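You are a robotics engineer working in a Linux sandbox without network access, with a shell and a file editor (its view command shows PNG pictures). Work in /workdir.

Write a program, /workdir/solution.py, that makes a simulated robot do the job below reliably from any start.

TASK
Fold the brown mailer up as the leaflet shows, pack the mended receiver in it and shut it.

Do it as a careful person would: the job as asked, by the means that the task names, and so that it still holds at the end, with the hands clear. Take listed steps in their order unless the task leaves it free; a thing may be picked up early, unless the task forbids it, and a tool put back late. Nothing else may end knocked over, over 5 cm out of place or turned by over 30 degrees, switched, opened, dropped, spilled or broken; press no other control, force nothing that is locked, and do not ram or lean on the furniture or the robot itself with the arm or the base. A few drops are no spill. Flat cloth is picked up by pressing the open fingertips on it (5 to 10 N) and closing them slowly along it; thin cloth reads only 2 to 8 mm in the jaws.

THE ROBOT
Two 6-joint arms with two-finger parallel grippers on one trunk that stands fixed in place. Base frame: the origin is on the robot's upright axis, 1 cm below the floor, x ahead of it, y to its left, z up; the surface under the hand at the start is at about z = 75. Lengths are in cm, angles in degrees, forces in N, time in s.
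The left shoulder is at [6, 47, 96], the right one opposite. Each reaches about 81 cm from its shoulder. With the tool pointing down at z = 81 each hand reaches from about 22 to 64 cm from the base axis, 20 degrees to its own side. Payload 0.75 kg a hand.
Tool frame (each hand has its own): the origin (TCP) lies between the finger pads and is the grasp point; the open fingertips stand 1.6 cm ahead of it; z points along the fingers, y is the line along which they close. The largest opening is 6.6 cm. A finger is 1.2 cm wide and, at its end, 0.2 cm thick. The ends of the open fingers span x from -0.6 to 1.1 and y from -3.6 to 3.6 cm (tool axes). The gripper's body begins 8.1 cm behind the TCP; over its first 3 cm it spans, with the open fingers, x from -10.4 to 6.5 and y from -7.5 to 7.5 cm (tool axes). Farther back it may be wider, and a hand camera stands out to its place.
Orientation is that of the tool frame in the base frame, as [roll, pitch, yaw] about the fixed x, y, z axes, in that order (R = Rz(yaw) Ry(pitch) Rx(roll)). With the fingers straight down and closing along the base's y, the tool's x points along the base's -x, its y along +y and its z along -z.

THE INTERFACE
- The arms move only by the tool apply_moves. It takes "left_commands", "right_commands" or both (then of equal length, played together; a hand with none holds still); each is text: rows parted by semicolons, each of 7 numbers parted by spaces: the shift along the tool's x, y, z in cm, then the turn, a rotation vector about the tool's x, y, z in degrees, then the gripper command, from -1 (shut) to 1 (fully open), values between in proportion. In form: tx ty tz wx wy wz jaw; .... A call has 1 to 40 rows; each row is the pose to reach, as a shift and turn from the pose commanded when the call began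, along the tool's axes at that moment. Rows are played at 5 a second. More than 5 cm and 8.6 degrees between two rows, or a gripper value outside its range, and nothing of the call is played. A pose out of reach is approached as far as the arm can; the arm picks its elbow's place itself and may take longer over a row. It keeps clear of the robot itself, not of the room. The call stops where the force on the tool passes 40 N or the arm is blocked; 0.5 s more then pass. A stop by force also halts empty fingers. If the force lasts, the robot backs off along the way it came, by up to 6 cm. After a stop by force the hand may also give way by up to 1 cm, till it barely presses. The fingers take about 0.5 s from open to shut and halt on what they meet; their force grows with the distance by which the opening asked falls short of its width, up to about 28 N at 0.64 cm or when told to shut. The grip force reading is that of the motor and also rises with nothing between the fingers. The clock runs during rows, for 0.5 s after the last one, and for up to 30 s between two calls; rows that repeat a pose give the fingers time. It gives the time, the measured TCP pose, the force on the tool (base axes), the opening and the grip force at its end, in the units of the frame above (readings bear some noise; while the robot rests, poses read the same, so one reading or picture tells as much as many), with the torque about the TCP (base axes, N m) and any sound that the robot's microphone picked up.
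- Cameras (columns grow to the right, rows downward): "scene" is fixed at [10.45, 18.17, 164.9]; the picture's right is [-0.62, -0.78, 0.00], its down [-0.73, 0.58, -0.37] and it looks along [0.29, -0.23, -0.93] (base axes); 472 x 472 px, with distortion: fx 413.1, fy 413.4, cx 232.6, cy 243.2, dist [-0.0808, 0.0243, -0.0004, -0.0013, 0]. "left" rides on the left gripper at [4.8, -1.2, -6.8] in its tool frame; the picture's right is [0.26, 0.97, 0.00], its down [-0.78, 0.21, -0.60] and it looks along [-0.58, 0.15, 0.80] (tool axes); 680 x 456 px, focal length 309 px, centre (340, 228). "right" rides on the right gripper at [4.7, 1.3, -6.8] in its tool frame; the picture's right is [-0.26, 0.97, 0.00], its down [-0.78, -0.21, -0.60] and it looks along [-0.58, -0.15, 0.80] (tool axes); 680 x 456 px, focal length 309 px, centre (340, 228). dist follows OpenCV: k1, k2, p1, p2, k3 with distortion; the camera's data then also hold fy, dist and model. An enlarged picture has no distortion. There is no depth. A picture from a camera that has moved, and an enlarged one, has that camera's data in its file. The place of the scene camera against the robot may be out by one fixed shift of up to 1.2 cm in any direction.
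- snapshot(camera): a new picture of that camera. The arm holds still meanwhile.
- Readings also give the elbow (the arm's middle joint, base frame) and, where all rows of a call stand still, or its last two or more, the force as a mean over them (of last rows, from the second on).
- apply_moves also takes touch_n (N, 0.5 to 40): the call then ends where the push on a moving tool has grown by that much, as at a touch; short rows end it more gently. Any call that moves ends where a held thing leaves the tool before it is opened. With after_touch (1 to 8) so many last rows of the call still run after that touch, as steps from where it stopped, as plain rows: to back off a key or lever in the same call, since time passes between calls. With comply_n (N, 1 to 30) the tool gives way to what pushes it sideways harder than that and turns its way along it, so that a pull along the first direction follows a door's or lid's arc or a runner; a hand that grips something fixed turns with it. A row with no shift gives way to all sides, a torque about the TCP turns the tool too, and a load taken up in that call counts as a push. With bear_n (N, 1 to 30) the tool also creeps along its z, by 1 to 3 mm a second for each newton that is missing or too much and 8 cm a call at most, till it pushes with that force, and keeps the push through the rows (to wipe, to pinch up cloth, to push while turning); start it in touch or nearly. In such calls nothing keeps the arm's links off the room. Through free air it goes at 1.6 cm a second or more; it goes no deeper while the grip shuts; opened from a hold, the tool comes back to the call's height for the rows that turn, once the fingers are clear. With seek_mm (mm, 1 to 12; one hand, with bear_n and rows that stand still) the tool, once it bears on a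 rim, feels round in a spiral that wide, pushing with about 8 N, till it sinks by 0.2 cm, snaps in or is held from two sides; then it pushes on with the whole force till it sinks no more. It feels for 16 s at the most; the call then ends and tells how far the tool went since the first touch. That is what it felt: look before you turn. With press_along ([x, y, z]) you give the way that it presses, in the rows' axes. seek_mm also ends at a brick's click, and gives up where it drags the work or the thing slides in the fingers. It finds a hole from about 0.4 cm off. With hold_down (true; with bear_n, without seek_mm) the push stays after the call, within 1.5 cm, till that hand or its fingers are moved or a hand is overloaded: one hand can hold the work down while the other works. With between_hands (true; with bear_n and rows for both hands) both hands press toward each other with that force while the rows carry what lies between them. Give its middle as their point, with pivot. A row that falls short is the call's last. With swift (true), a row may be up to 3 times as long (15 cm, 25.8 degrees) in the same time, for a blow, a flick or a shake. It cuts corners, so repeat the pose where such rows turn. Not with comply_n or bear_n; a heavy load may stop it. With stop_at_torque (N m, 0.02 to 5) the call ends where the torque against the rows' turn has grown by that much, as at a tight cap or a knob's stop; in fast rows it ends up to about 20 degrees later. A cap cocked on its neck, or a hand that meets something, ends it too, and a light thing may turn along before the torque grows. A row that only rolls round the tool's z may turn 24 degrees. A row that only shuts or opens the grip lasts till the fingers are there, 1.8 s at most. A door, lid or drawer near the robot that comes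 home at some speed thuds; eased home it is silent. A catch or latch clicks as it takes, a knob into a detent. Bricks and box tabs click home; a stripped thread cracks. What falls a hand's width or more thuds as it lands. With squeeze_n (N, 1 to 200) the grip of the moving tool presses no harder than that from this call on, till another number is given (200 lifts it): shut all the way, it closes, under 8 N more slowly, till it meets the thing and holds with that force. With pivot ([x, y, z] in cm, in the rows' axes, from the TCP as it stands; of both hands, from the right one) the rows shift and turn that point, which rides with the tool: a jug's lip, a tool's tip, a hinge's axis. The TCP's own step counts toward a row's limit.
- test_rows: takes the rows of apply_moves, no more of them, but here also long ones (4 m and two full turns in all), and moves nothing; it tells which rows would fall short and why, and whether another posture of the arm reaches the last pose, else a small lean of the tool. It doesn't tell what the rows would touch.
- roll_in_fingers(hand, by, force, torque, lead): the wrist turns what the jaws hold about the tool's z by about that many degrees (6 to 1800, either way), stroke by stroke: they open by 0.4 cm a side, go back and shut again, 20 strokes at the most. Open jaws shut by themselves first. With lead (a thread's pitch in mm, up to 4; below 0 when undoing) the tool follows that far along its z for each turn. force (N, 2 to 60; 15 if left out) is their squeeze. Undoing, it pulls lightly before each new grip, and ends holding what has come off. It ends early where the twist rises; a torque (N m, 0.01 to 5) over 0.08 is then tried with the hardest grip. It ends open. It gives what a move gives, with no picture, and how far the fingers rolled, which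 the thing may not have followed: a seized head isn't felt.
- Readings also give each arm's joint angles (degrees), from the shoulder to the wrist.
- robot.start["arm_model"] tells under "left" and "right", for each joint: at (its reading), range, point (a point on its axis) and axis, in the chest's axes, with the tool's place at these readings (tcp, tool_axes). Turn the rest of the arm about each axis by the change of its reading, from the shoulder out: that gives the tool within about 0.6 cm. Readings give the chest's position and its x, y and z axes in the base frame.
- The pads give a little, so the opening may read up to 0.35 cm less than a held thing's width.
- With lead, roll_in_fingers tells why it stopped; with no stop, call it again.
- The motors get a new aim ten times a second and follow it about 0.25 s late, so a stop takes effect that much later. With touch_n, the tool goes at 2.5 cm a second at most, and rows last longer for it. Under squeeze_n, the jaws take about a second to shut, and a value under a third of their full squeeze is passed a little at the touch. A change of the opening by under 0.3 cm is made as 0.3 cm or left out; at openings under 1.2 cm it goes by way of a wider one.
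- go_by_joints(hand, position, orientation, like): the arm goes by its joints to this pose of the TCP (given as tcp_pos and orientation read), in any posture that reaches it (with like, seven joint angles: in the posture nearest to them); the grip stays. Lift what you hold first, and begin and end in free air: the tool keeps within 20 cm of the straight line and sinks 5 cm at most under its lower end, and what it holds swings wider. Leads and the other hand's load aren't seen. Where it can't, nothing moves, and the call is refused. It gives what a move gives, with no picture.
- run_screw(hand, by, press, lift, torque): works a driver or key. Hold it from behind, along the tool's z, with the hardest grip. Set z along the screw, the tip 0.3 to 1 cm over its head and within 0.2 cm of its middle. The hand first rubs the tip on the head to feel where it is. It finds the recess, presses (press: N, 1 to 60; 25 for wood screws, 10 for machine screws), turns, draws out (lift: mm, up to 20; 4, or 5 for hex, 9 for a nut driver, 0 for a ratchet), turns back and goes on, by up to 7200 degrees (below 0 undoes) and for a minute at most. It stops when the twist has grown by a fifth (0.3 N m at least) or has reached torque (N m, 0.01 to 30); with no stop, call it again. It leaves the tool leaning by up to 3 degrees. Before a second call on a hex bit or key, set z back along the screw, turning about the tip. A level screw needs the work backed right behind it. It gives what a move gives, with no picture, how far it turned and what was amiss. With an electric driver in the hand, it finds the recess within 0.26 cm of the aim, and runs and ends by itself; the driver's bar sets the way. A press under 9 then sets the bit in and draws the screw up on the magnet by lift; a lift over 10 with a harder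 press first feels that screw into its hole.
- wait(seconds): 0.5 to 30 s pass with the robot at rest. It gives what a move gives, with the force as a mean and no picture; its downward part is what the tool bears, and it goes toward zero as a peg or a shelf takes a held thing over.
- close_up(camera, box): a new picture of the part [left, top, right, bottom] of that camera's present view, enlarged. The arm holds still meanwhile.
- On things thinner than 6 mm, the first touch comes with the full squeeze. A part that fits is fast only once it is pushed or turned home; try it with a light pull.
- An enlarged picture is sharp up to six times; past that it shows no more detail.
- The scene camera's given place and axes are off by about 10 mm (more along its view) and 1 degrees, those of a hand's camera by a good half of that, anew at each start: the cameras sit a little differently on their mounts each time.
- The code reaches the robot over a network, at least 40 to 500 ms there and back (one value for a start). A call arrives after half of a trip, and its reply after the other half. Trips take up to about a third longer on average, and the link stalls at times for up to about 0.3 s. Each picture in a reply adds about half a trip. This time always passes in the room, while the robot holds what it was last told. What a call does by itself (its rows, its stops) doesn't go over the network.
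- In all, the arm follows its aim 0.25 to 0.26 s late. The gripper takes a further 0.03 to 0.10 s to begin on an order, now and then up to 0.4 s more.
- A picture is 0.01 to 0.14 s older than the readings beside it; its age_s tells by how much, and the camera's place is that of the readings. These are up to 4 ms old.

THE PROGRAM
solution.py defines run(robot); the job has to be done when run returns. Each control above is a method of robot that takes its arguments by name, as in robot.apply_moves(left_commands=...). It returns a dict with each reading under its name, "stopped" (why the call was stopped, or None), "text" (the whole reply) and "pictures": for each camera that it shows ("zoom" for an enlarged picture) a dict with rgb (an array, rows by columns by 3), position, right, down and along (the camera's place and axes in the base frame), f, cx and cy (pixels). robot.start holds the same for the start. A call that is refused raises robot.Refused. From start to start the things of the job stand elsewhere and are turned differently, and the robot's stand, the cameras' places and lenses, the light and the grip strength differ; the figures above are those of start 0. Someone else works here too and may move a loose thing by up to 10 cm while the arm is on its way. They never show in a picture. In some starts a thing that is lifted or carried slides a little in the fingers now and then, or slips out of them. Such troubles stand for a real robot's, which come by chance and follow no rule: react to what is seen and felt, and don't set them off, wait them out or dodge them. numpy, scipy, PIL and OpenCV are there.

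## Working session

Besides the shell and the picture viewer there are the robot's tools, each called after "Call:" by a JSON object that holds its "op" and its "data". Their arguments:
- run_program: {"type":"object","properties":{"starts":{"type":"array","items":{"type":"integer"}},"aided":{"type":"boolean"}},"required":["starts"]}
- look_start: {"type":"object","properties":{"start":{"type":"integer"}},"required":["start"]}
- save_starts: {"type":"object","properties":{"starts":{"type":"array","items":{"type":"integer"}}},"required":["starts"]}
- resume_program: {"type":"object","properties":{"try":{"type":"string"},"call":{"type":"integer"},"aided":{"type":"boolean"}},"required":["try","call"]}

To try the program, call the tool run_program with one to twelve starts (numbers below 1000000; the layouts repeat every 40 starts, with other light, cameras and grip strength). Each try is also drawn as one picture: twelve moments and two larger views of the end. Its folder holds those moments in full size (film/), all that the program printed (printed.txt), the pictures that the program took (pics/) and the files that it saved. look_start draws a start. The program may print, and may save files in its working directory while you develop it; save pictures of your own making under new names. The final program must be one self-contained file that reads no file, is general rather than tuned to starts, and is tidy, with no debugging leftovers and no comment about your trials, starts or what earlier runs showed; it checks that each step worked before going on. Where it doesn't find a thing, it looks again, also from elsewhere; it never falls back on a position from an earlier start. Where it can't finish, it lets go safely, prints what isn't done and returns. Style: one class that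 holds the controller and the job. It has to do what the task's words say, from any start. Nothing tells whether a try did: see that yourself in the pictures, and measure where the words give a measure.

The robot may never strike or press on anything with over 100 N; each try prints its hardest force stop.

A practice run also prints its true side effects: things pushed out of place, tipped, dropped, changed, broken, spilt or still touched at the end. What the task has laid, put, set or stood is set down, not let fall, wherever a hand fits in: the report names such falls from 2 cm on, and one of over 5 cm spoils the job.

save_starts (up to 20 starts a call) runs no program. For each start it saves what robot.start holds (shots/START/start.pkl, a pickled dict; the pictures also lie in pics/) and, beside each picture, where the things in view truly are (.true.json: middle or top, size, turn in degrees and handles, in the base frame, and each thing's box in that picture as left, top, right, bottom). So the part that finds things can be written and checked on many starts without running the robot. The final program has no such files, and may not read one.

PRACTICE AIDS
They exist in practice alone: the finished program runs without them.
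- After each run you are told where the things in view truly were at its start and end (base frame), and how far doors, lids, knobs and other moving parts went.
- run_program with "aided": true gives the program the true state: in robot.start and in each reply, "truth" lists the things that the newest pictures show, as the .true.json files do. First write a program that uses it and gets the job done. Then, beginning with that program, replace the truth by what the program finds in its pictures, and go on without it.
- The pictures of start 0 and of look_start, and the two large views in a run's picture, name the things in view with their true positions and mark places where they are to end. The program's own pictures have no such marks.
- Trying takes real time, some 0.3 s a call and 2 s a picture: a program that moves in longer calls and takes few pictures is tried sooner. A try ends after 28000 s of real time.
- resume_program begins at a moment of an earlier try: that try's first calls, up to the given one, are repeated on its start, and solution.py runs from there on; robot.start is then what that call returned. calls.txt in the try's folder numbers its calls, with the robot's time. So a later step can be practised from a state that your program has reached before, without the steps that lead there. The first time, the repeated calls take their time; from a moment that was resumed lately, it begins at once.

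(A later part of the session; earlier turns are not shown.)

View /workdir/tmp/m0.png

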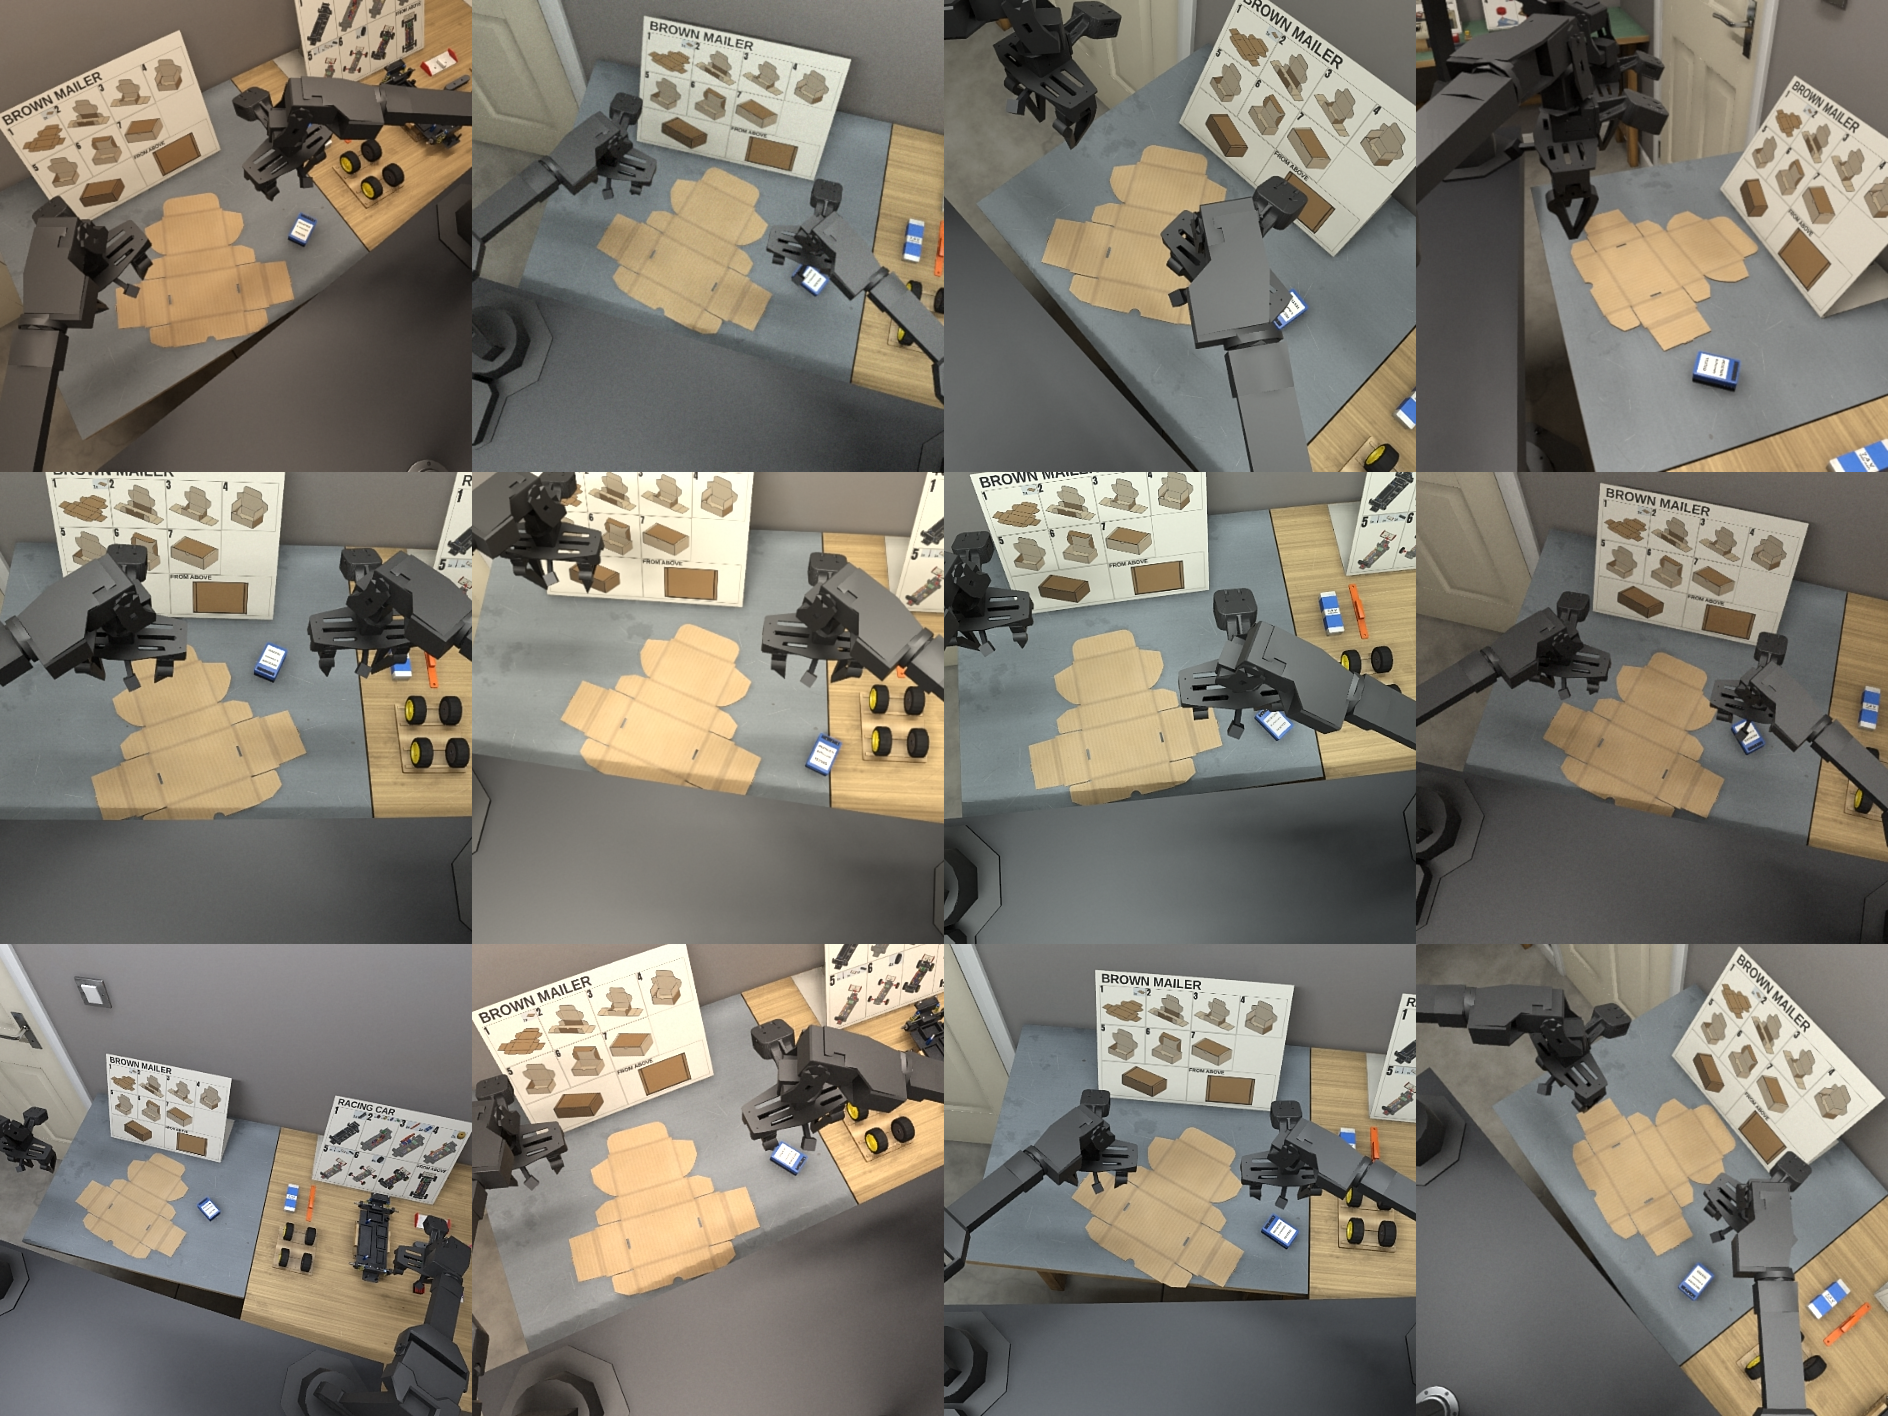

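View /workdir/tmp/m12.png

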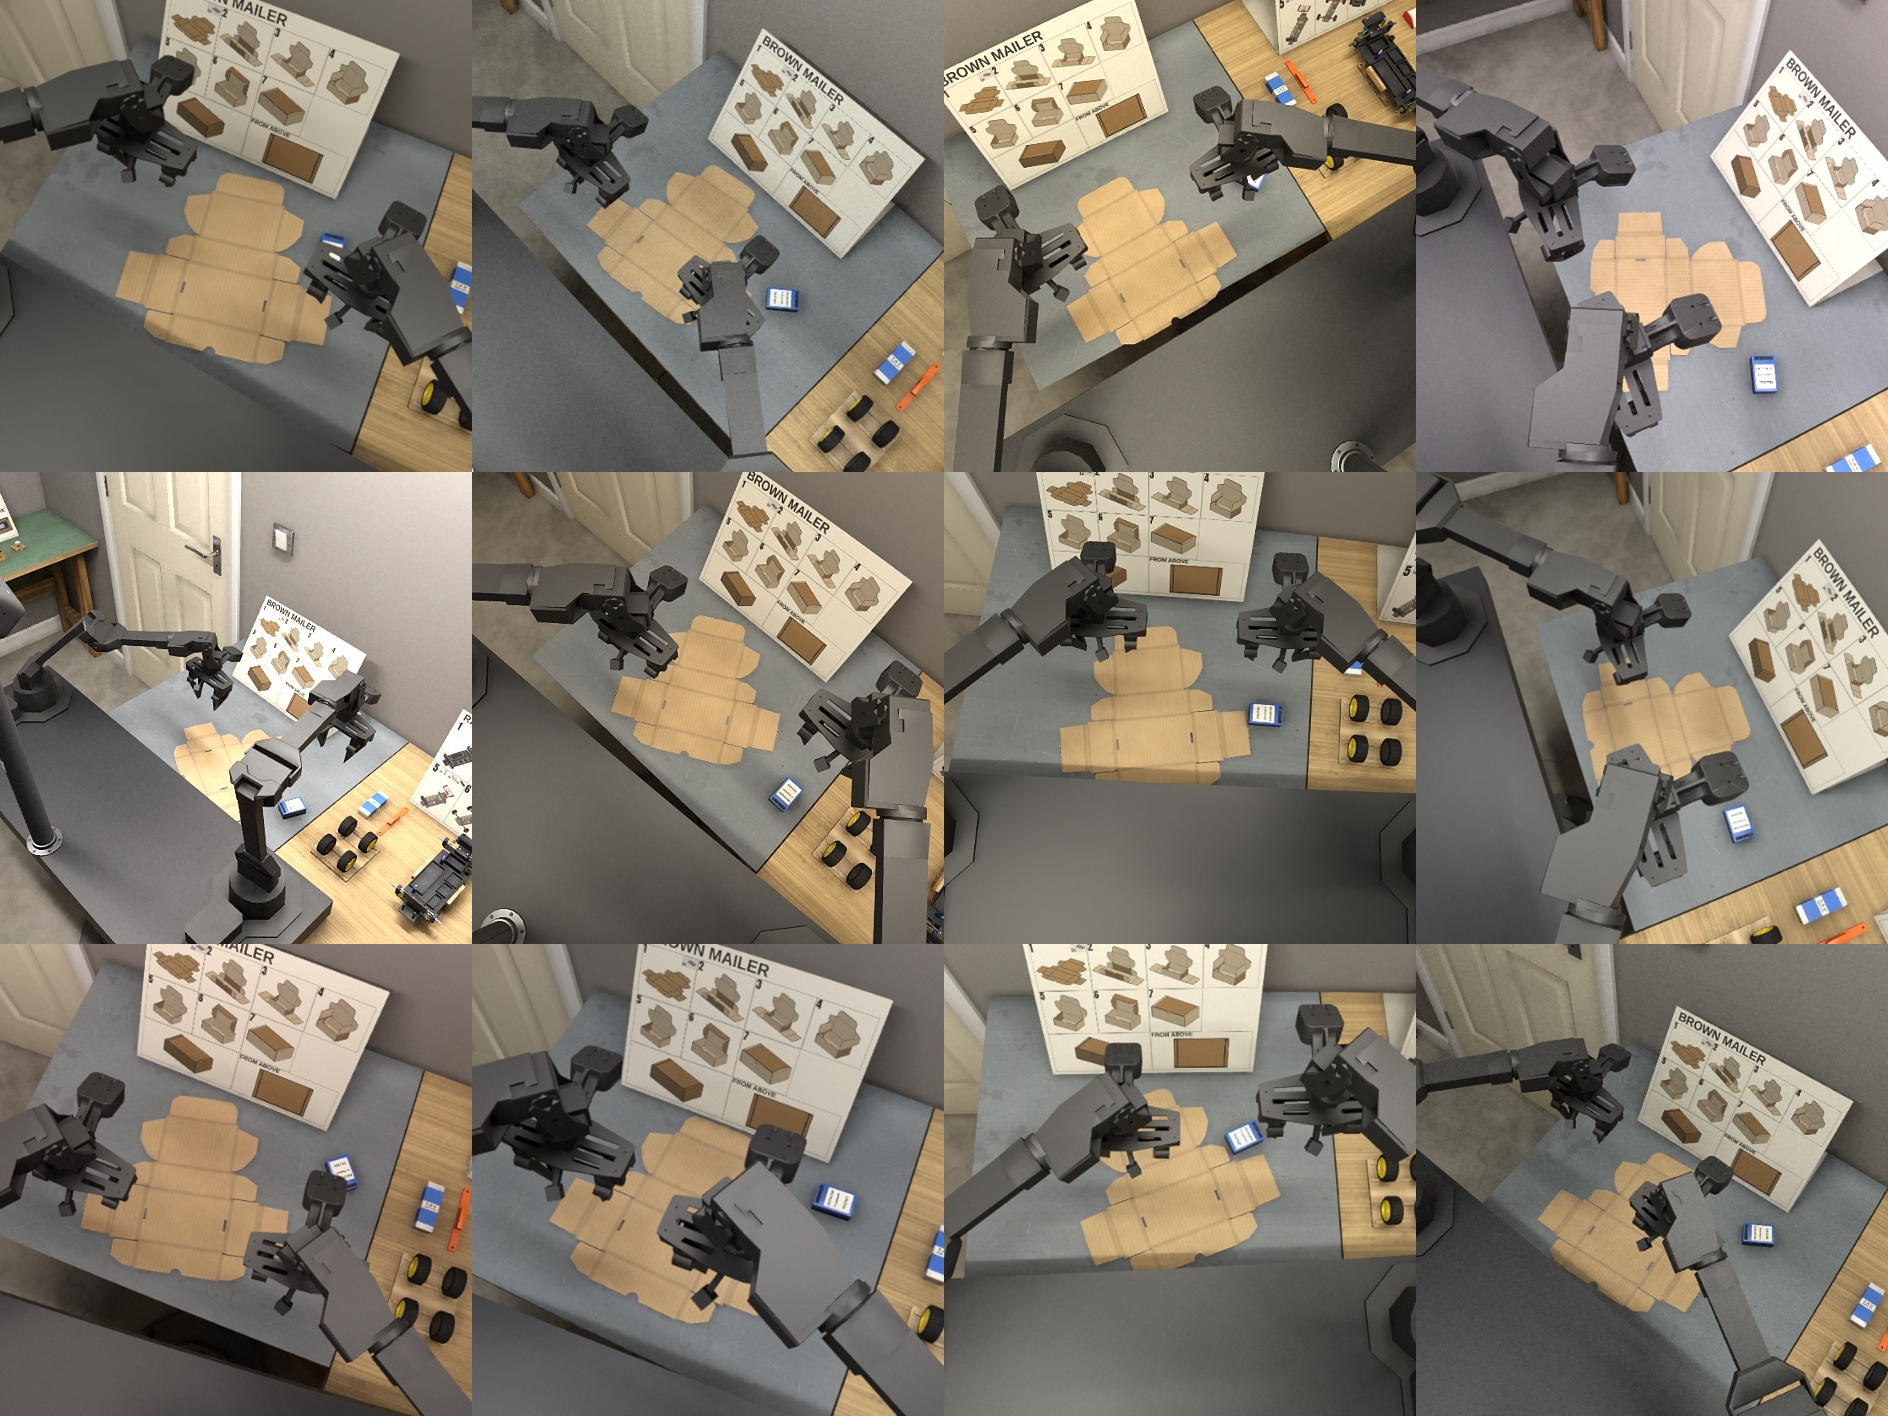

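View /workdir/tmp/m24.png

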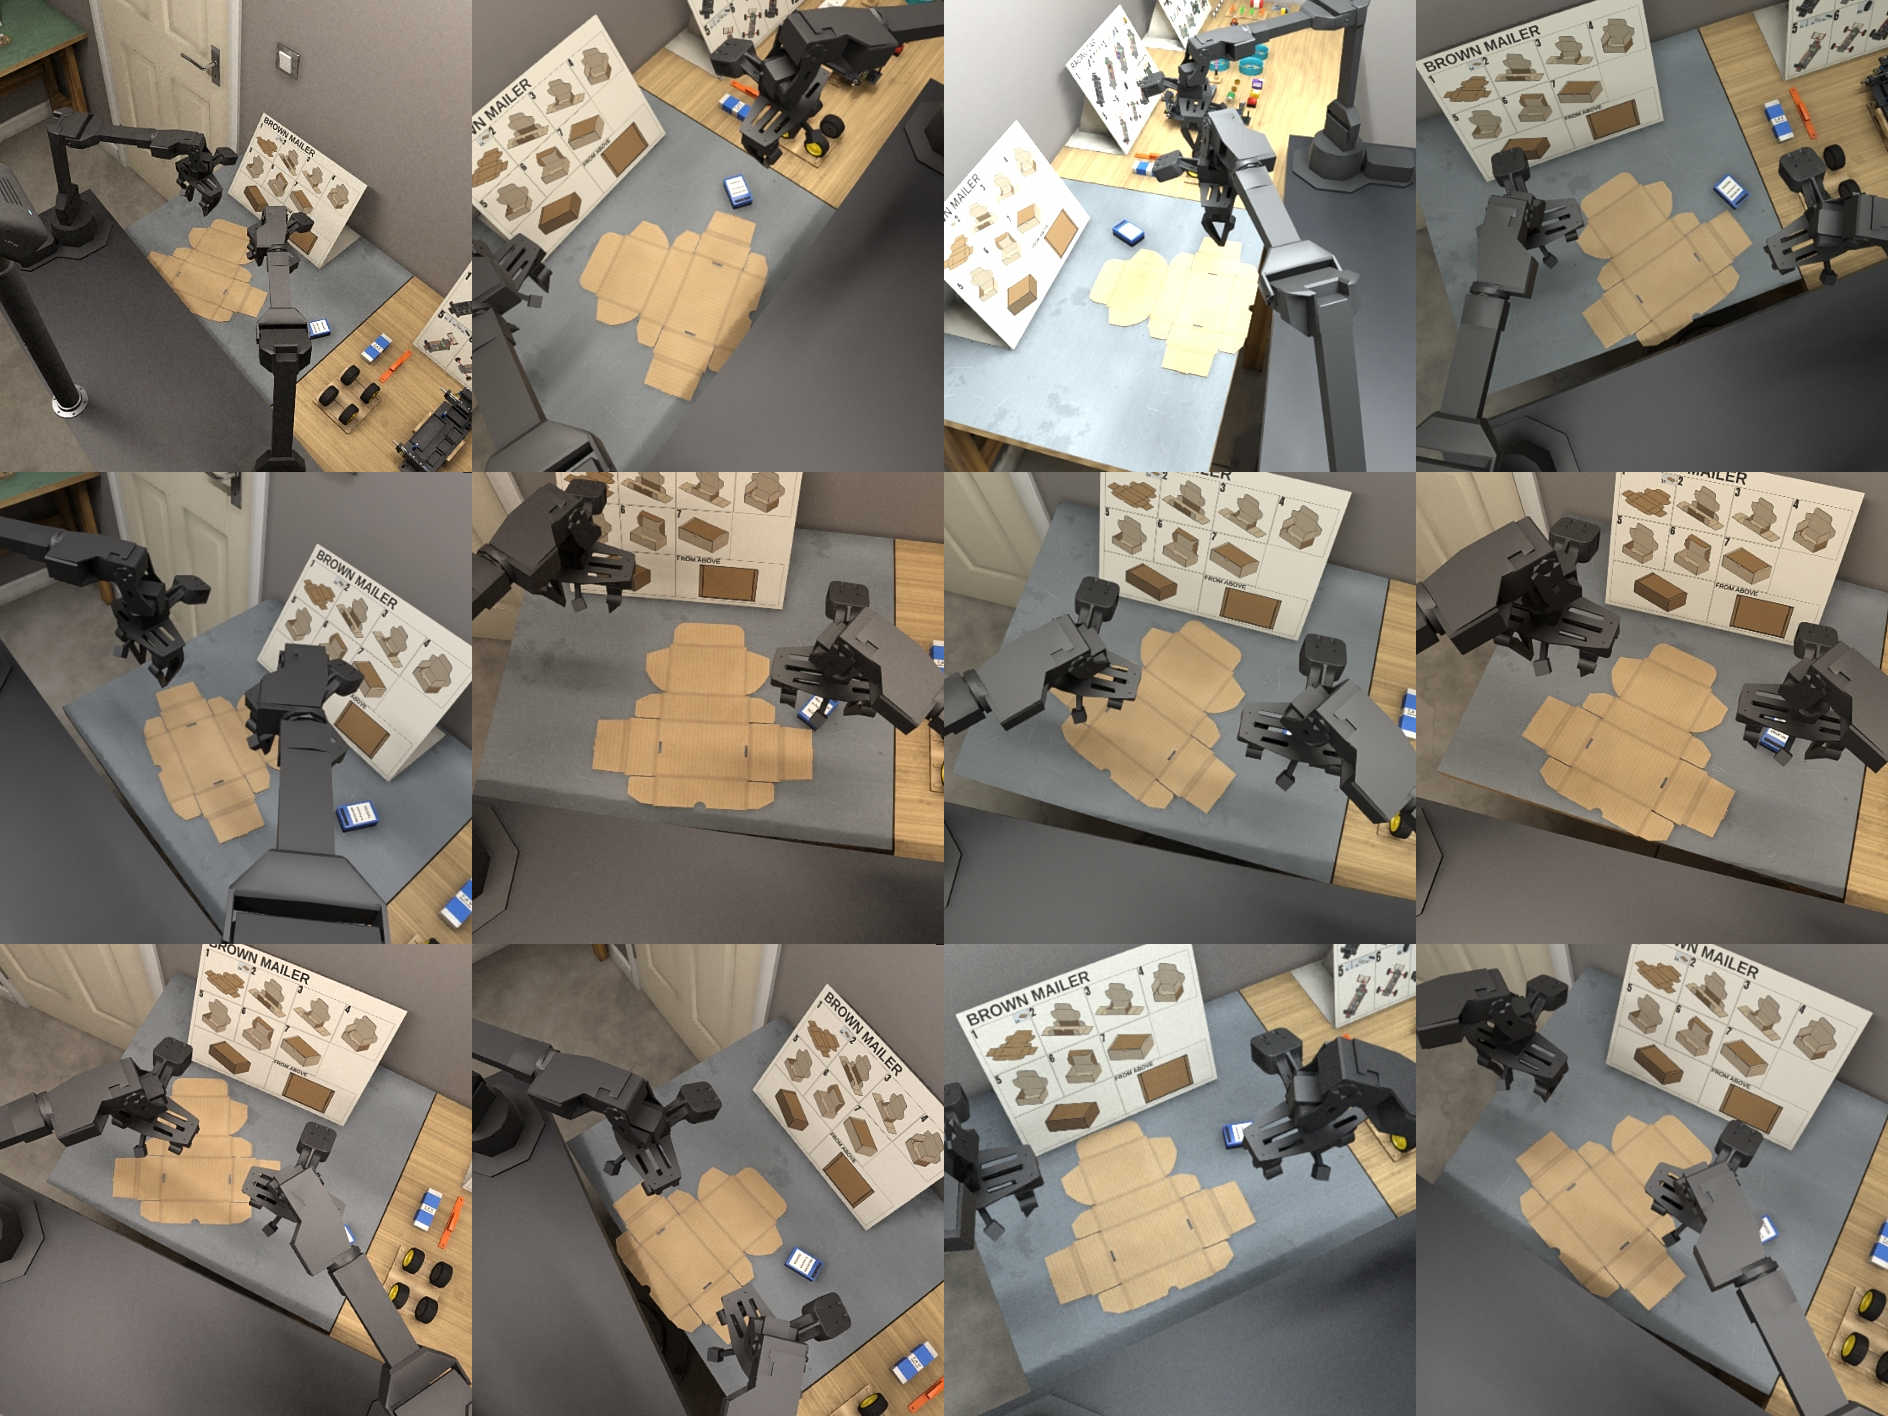

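```bash
cd /workdir && cat > solution.py <<'E'
import numpy as np, json, os, sys
def run(robot):
    print(os.getcwd(), os.listdir('.'))
    print([a for a in dir(robot) if not a.startswith('_')])
    print(json.dumps(robot.start.get('truth')))
    for box in ([0,0,280,215],[20,55,110,135],[85,35,165,115],[140,20,220,100],[190,5,270,85],[45,110,125,190],[100,90,180,170],[145,65,225,145],[70,120,260,215],[90,160,320,390],[100,290,200,390],[110,170,240,290]):
        r=robot.close_up(camera='scene',box=box)
        print({k:v for k,v in r['pictures']['zoom'].items() if k!='rgb'}, r['pictures']['zoom']['rgb'].shape)
    print(r['text'])
    print(json.dumps(r.get('truth')))
E
```

```text
(no output)
```

Call:
{"op": "run_program", "data": {"starts": [34], "aided": true}}

```text
start 34: the program ran to its end; ended at 4 s after 12 calls; force stops 0; side effects: none; picture: runs/003_start34/film.png
truly, at the start (base frame, cm): brown mailer middle [34.2, 18.7, 74.0], turned -91.0 degrees; mended receiver middle [46.3, -6.1, 75.1], turned -15.0 degrees; brown mailer inside top [34.6, 18.7, 74.2], turned -91.0 degrees; brown mailer right inner wall middle [33.8, 1.8, 74.0], turned to -0.0 degrees (shut 90.0, open 0.0); brown mailer left inner wall middle [34.6, 35.6, 74.0], turned to -0.0 degrees (shut 90.0, open 0.0); brown mailer left wall top middle [34.5, 32.7, 74.0], turned to -0.0 degrees (shut 90.0, open 0.0); brown mailer right wall top middle [33.9, 4.7, 74.0], turned to -0.0 degrees (shut 90.0, open 0.0); brown mailer right front ear middle [26.3, 8.7, 74.0], turned to -0.0 degrees (shut 90.0, open 0.0); brown mailer left outer wall middle [34.5, 29.7, 74.0], turned to -0.0 degrees (shut 90.0, open 0.0); brown mailer right outer wall middle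 [34.0, 7.7, 74.0], turned to -0.0 degrees (shut 90.0, open 0.0); brown mailer left back ear middle [42.1, 28.8, 74.0], turned to 0.0 degrees (shut 90.0, open 0.0); brown mailer left front ear middle [26.8, 29.1, 74.0], turned to -0.0 degrees (shut 90.0, open 0.0); brown mailer right back ear middle [41.7, 8.3, 74.0], turned to 0.0 degrees (shut 90.0, open 0.0); brown mailer left lid wing middle [49.9, 27.5, 74.0], turned to 0.0 degrees (shut 90.0, open 0.0); brown mailer front wall middle [26.5, 18.9, 74.0], turned to 0.0 degrees (shut 90.0, open 0.0); brown mailer back wall middle [42.0, 18.6, 74.0], turned to -0.0 degrees (shut 90.0, open 0.0)
truly, at the end (base frame, cm): brown mailer middle [34.2, 18.7, 74.0], turned -91.0 degrees; mended receiver middle [46.3, -6.1, 75.1], turned -15.0 degrees; brown mailer inside top [34.6, 18.7, 74.2], turned -91.0 degrees; brown mailer right inner wall middle [33.8, 1.8, 74.0], turned to -0.0 degrees (shut 90.0, open 0.0); brown mailer left inner wall middle [34.6, 35.6, 74.0], turned to -0.0 degrees (shut 90.0, open 0.0); brown mailer right wall top middle [33.9, 4.7, 74.0], turned to -0.0 degrees (shut 90.0, open 0.0); brown mailer left wall top middle [34.5, 32.7, 74.0], turned to -0.0 degrees (shut 90.0, open 0.0); brown mailer right front ear middle [26.3, 8.7, 74.0], turned to -0.0 degrees (shut 90.0, open 0.0); brown mailer right outer wall middle [34.0, 7.7, 74.0], turned to -0.0 degrees (shut 90.0, open 0.0); brown mailer left outer wall middle [34.5, 29.7, 74.0], turned to -0.0 degrees (shut 90.0, open 0.0); brown mailer left back ear middle [42.1, 28.8, 74.0], turned to 0.0 degrees (shut 90.0, open 0.0); brown mailer left front ear middle [26.8, 29.1, 74.0], turned to -0.0 degrees (shut 90.0, open 0.0); brown mailer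 right back ear middle [41.7, 8.3, 74.0], turned to 0.0 degrees (shut 90.0, open 0.0); brown mailer left lid wing middle [49.9, 27.5, 74.0], turned to 0.0 degrees (shut 90.0, open 0.0); brown mailer front wall middle [26.5, 18.9, 74.0], turned to 0.0 degrees (shut 90.0, open 0.0); brown mailer back wall middle [42.0, 18.6, 74.0], turned to -0.0 degrees (shut 90.0, open 0.0)
truly, parts that move: brown mailer right inner wall turns from 90 (shut) to 0 (open) degrees: -0 at the start, -0 to -0 on the way, -0 at the end; brown mailer left inner wall turns from 90 (shut) to 0 (open) degrees: -0 at the start, -0 to -0 on the way, -0 at the end; brown mailer left wall top turns from 90 (shut) to 0 (open) degrees: -0 at the start, -0 to -0 on the way, -0 at the end; brown mailer right wall top turns from 90 (shut) to 0 (open) degrees: -0 at the start, -0 to -0 on the way, -0 at the end; brown mailer right front ear turns from 90 (shut) to 0 (open) degrees: -0 at the start, -0 to -0 on the way, -0 at the end; brown mailer left outer wall turns from 90 (shut) to 0 (open) degrees: -0 at the start, -0 to -0 on the way, -0 at the end; brown mailer right outer wall turns from 90 (shut) to 0 (open) degrees: -0 at the start, -0 to -0 on the way, -0 at the end; brown mailer left back ear turns from 90 (shut) to 0 (open) degrees: 0 at the start, 0 to 0 on the way, 0 at the end
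moves": "turns", "axis": [-1.0, 0.02, 0.0], "pivot": [33.9, 4.4, 74.0], "now": -0.0, "shut_open": [90.0, 0.0]}, {"name": "brown mailer left inner wall", "centre": [34.6, 35.6, 74.0], "handles": [[34.6, 37.4, 74.0]], "moves": "turns", "axis": [1.0, -0.02, 0.0], "pivot": [34.5, 33.0, 74.0], "now": -0.0, "shut_open": [90.0, 0.0]}, {"name": "brown mailer right wall top", "centre": [33.9, 4.7, 74.0], "moves": "turns", "axis": [-1.0, 0.02, 0.0], "pivot": [33.9, 5.1, 74.0], "now": -0.0, "shut_open": [90.0, 0.0]}, {"name": "brown mailer left wall top", "centre": [34.5, 32.7, 74.0], "moves": "turns", "axis": [1.0, -0.02, 0.0], "pivot": [34.5, 32.4, 74.0], "now": -0.0, "shut_open": [90.0, 0.0]}, {"name": "brown mailer right front ear", "centre": [26.3, 8.7, 74.0], "handles": [[26.7, 7.0, 74.0]], "moves": "turns", "axis": [-1.0, 0.02, 0.0], "pivot": [26.2, 10.9, 74.0], "now": -0.0, "shut_open": [90.0, 0.0]}, {"name": "brown mailer right outer wall", "centre": [34.0, 7.7, 74.0], "moves": "turns", "axis": [-1.0, 0.02, 0.0], "pivot": [34.0, 10.4, 74.0], "now": -0.0, "shut_open": [90.0, 0.0]}, {"name": "brown mailer left outer wall", "centre": [34.5, 29.7, 74.0], "moves": "turns", "axis": [1.0, -0.02, 0.0], "pivot": [34.4, 27.1, 74.0], "now": -0.0, "shut_open": [90.0, 0.0]}, {"name": "brown mailer left back ear", "centre": [42.1, 28.8, 74.0], "handles": [[41.8, 30.5, 74.0]], "moves": "turns", "axis": [1.0, -0.02, 0.0], "pivot": [42.3, 26.5, 74.0], "now": 0.0, "shut_open": [90.0, 0.0]}, {"name": "brown mailer left front ear", "centre": [26.8, 29.1, 74.0], "handles": [[27.2, 30.8, 74.0]], "moves": "turns", "axis": [1.0, -0.02, 0.0], "pivot": [26.5, 26.9, 74.0], "now": -0.0, "shut_open": [90.0, 0.0]}, {"name": "brown mailer right back ear", "centre": [41.7, 8.3, 74.0], "handles": [[41.2,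 6.6, 74.0]], "moves": "turns", "axis": [-1.0, 0.02, 0.0], "pivot": [41.9, 10.6, 74.0], "now": 0.0, "shut_open": [90.0, 0.0]}, {"name": "brown mailer left lid wing", "centre": [49.9, 27.5, 74.0], "handles": [[51.0, 29.2, 74.0]], "moves": "turns", "axis": [1.0, -0.02, 0.0], "pivot": [49.7, 25.6, 74.0], "now": 0.0, "shut_open": [90.0, 0.0]}, {"name": "brown mailer front wall", "centre": [26.5, 18.9, 74.0], "moves": "turns", "axis": [0.02, 1.0, 0.0], "pivot": [29.1, 18.8, 74.0], "now": 0.0, "shut_open": [90.0, 0.0]}, {"name": "brown mailer back wall", "centre": [42.0, 18.6, 74.0], "moves": "turns", "axis": [-0.02, -1.0, 0.0], "pivot": [39.4, 18.6, 74.0], "now": -0.0, "shut_open": [90.0, 0.0]}]
```

```bash
cd /workdir && ls -R runs/003_start34 | head -70; cut -c1-400 runs/003_start34/printed.txt | head -40; cat runs/003_start34/calls.txt
```

```text
runs/003_start34:
calls.txt
film
film.png
pics
printed.txt
solution.py

runs/003_start34/film:
00_0s.png
01_0s.png
02_0s.png
03_0s.png
04_0s.png
05_0s.png
06_4s.png
07_4s.png
08_4s.png
09_4s.png
10_4s.png
11_4s.png

runs/003_start34/pics:
000_left.json
000_left.png
000_right.json
000_right.png
000_scene.json
000_scene.png
001_zoom.json
001_zoom.png
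002_zoom.json
002_zoom.png
003_zoom.json
003_zoom.png
004_zoom.json
004_zoom.png
005_zoom.json
005_zoom.png
006_zoom.json
006_zoom.png
007_zoom.json
007_zoom.png
008_zoom.json
008_zoom.png
009_zoom.json
009_zoom.png
010_zoom.json
010_zoom.png
011_zoom.json
011_zoom.png
012_zoom.json
012_zoom.png
/workdir/runs/003_start34 ['.link', 'solution.py', 'printed.txt', 'pics']
['Refused', 'start']
[{"name": "brown mailer", "centre": [34.2, 18.7, 74.0], "size": [16.6, 10.3, 0.3], "yaw": -91.0, "tilt": 0, "foot_top_z": [73.9, 74.2]}, {"name": "mended receiver", "centre": [46.3, -6.1, 75.1], "size": [4.4, 6.8, 2.4], "yaw": -15.0, "tilt": 0, "foot_top_z": [73.9, 76.3]}, {"name": "brown mailer inside", "top": [34.6, 18.7, 74.2], "size": [12.2, 7.6], "yaw": -91.0}, {"name": "brown mailer right in
{'position': array([ 10.51,  24.56, 162.01]), 'right': array([-0.41  , -0.9121,  0.    ]), 'down': array([-0.8512,  0.3827, -0.3592]), 'along': array([ 0.3276, -0.1473, -0.9333]), 'f': 791.2, 'cx': 392.6, 'cy': 414.0, 'age_s': 0.101} (472, 472, 3)
{'position': array([ 10.51,  24.56, 162.01]), 'right': array([-0.41  , -0.9121,  0.    ]), 'down': array([-0.8512,  0.3827, -0.3592]), 'along': array([ 0.3276, -0.1473, -0.9333]), 'f': 2426.8, 'cx': 1091.1, 'cy': 992.0, 'age_s': 0.108} (472, 472, 3)
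{'position': array([ 10.51,  24.56, 162.01]), 'right': array([-0.41  , -0.9121,  0.    ]), 'down': array([-0.8512,  0.3827, -0.3592]), 'along': array([ 0.3276, -0.1473, -0.9333]), 'f': 2740.8, 'cx': 854.0, 'cy': 1201.7, 'age_s': 0.116} (472, 472, 3)
{'position': array([ 10.51,  24.56, 162.01]), 'right': array([-0.41  , -0.9121,  0.    ]), 'down': array([-0.8512,  0.3827, -0.3592]), 'along': array([ 0.3276, -0.1473, -0.9333]), 'f': 2749.2, 'cx': 539.2, 'cy': 1290.0, 'age_s': 0.113} (472, 472, 3)
{'position': array([ 10.51,  24.56, 162.01]), 'right': array([-0.41  , -0.9121,  0.    ]), 'down': array([-0.8512,  0.3827, -0.3592]), 'along': array([ 0.3276, -0.1473, -0.9333]), 'f': 2746.4, 'cx': 250.0, 'cy': 1376.1, 'age_s': 0.12} (472, 472, 3)
{'position': array([ 10.51,  24.56, 162.01]), 'right': array([-0.41  , -0.9121,  0.    ]), 'down': array([-0.8512,  0.3827, -0.3592]), 'along': array([ 0.3276, -0.1473, -0.9333]), 'f': 2769.3, 'cx': 1089.8, 'cy': 775.4, 'age_s': 0.107} (472, 472, 3)
{'position': array([ 10.51,  24.56, 162.01]), 'right': array([-0.41  , -0.9121,  0.    ]), 'down': array([-0.8512,  0.3827, -0.3592]), 'along': array([ 0.3276, -0.1473, -0.9333]), 'f': 2795.3, 'cx': 775.6, 'cy': 894.9, 'age_s': 0.114} (472, 472, 3)
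{'position': array([ 10.51,  24.56, 162.01]), 'right': array([-0.41  , -0.9121,  0.    ]), 'down': array([-0.8512,  0.3827, -0.3592]), 'along': array([ 0.3276, -0.1473, -0.9333]), 'f': 2792.4, 'cx': 513.4, 'cy': 1039.7, 'age_s': 0.131} (472, 472, 3)
{'position': array([ 10.51,  24.56, 162.01]), 'right': array([-0.41  , -0.9121,  0.    ]), 'down': array([-0.8512,  0.3827, -0.3592]), 'along': array([ 0.3276, -0.1473, -0.9333]), 'f': 1189.1, 'cx': 404.2, 'cy': 423.5, 'age_s': 0.128} (472, 472, 3)
{'position': array([ 10.51,  24.56, 162.01]), 'right': array([-0.41  , -0.9121,  0.    ]), 'down': array([-0.8512,  0.3827, -0.3592]), 'along': array([ 0.3276, -0.1473, -0.9333]), 'f': 981.5, 'cx': 292.7, 'cy': 170.0, 'age_s': 0.102} (472, 472, 3)
{'position': array([ 10.51,  24.56, 162.01]), 'right': array([-0.41  , -0.9121,  0.    ]), 'down': array([-0.8512,  0.3827, -0.3592]), 'along': array([ 0.3276, -0.1473, -0.9333]), 'f': 2245.2, 'cx': 622.6, 'cy': -217.2, 'age_s': 0.119} (472, 472, 3)
{'position': array([ 10.51,  24.56, 162.01]), 'right': array([-0.41  , -0.9121,  0.    ]), 'down': array([-0.8512,  0.3827, -0.3592]), 'along': array([ 0.3276, -0.1473, -0.9333]), 'f': 1748.2, 'cx': 445.0, 'cy': 284.0, 'age_s': 0.126} (472, 472, 3)
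3.61 times; it has an f, cx and cy of its own
[{"name": "brown mailer", "centre": [34.2, 18.7, 74.0], "size": [16.6, 10.3, 0.3], "yaw": -91.0, "tilt": 0, "foot_top_z": [73.9, 74.2]}, {"name": "mended receiver", "centre": [46.3, -6.1, 75.1], "size": [4.4, 6.8, 2.4], "yaw": -15.0, "tilt": 0, "foot_top_z": [73.9, 76.3]}, {"name": "brown mailer inside", "top": [34.6, 18.7, 74.2], "size": [12.2, 7.6], "yaw": -91.0}, {"name": "brown mailer right in
1 0.1 s close_up
2 0.5 s close_up
3 0.8 s close_up
4 1.1 s close_up
5 1.5 s close_up
6 1.9 s close_up
7 2.2 s close_up
8 2.6 s close_up
9 2.9 s close_up
10 3.3 s close_up
11 3.6 s close_up
12 4.0 s close_up
```

View /workdir/runs/003_start34/film.png

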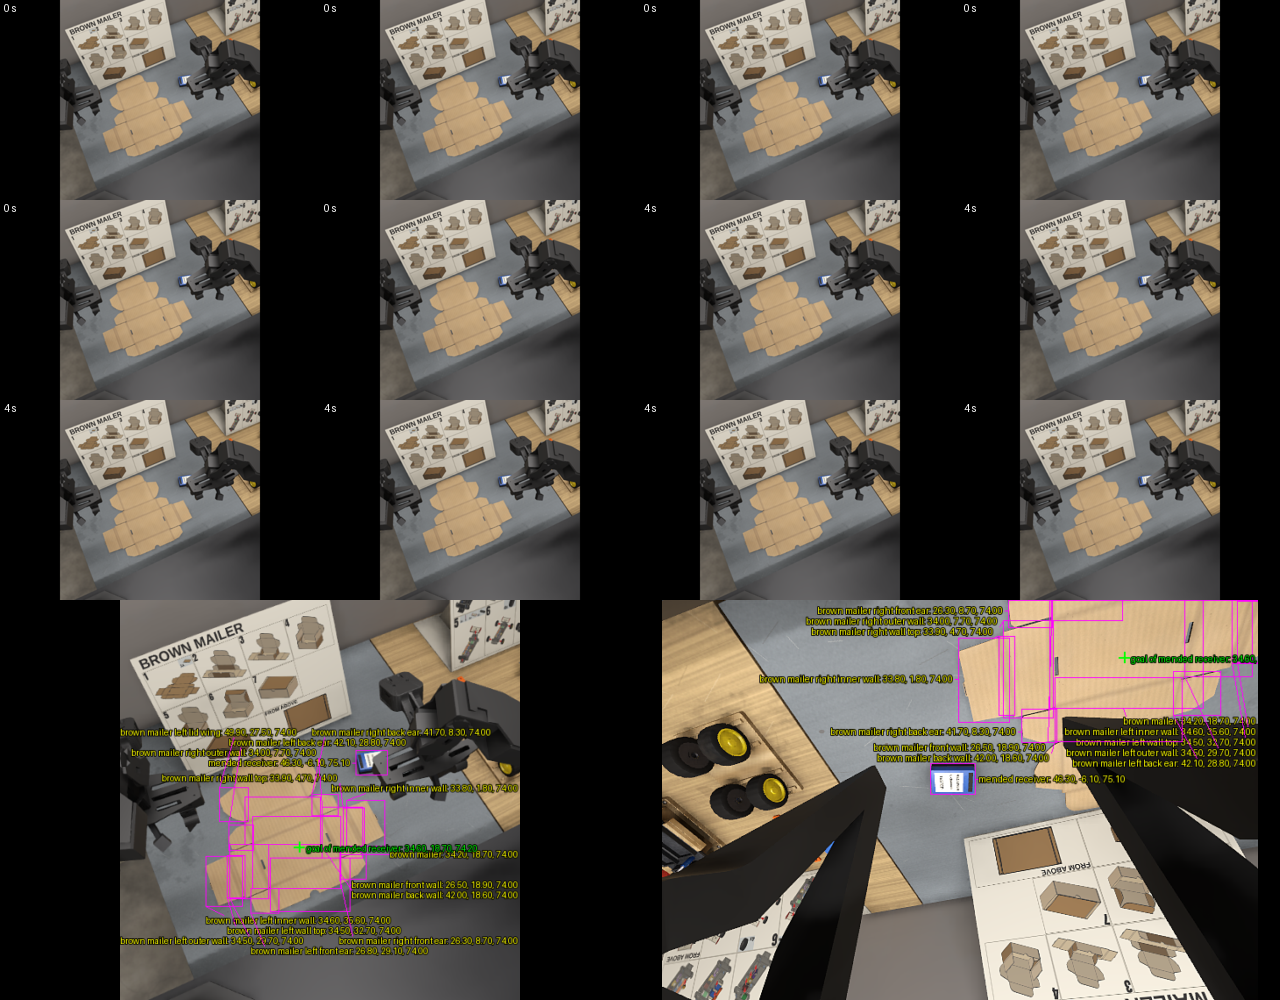

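```bash
cd /workdir && cat > tmp/mont.py <<'E'
import sys,numpy as np,cv2
def mont(files,out,cols=4,w=None,label=True):
    ims=[cv2.imread(f) if isinstance(f,str) else f for f in files]
    if w: ims=[cv2.resize(i,(w,int(i.shape[0]*w/i.shape[1])),interpolation=cv2.INTER_AREA) for i in ims]
    H=max(i.shape[0] for i in ims);W=max(i.shape[1] for i in ims)
    rows=(len(ims)+cols-1)//cols
    M=np.zeros((rows*H,cols*W,3),np.uint8)
    for k,i in enumerate(ims):
        i=i.copy()
        if label and isinstance(files[k],str): cv2.putText(i,files[k].split('/')[-1][:-4],(3,14),0,0.5,(0,255,255),1)
        M[k//cols*H:k//cols*H+i.shape[0],k%cols*W:k%cols*W+i.shape[1]]=i
    cv2.imwrite(out,M)
if __name__=='__main__':
    mont(sys.argv[4:],sys.argv[1],int(sys.argv[2]),int(sys.argv[3]) or None)
E
python3 tmp/mont.py tmp/a.png 4 0 runs/003_start34/pics/*zoom.png
```

```text
(no output)
```

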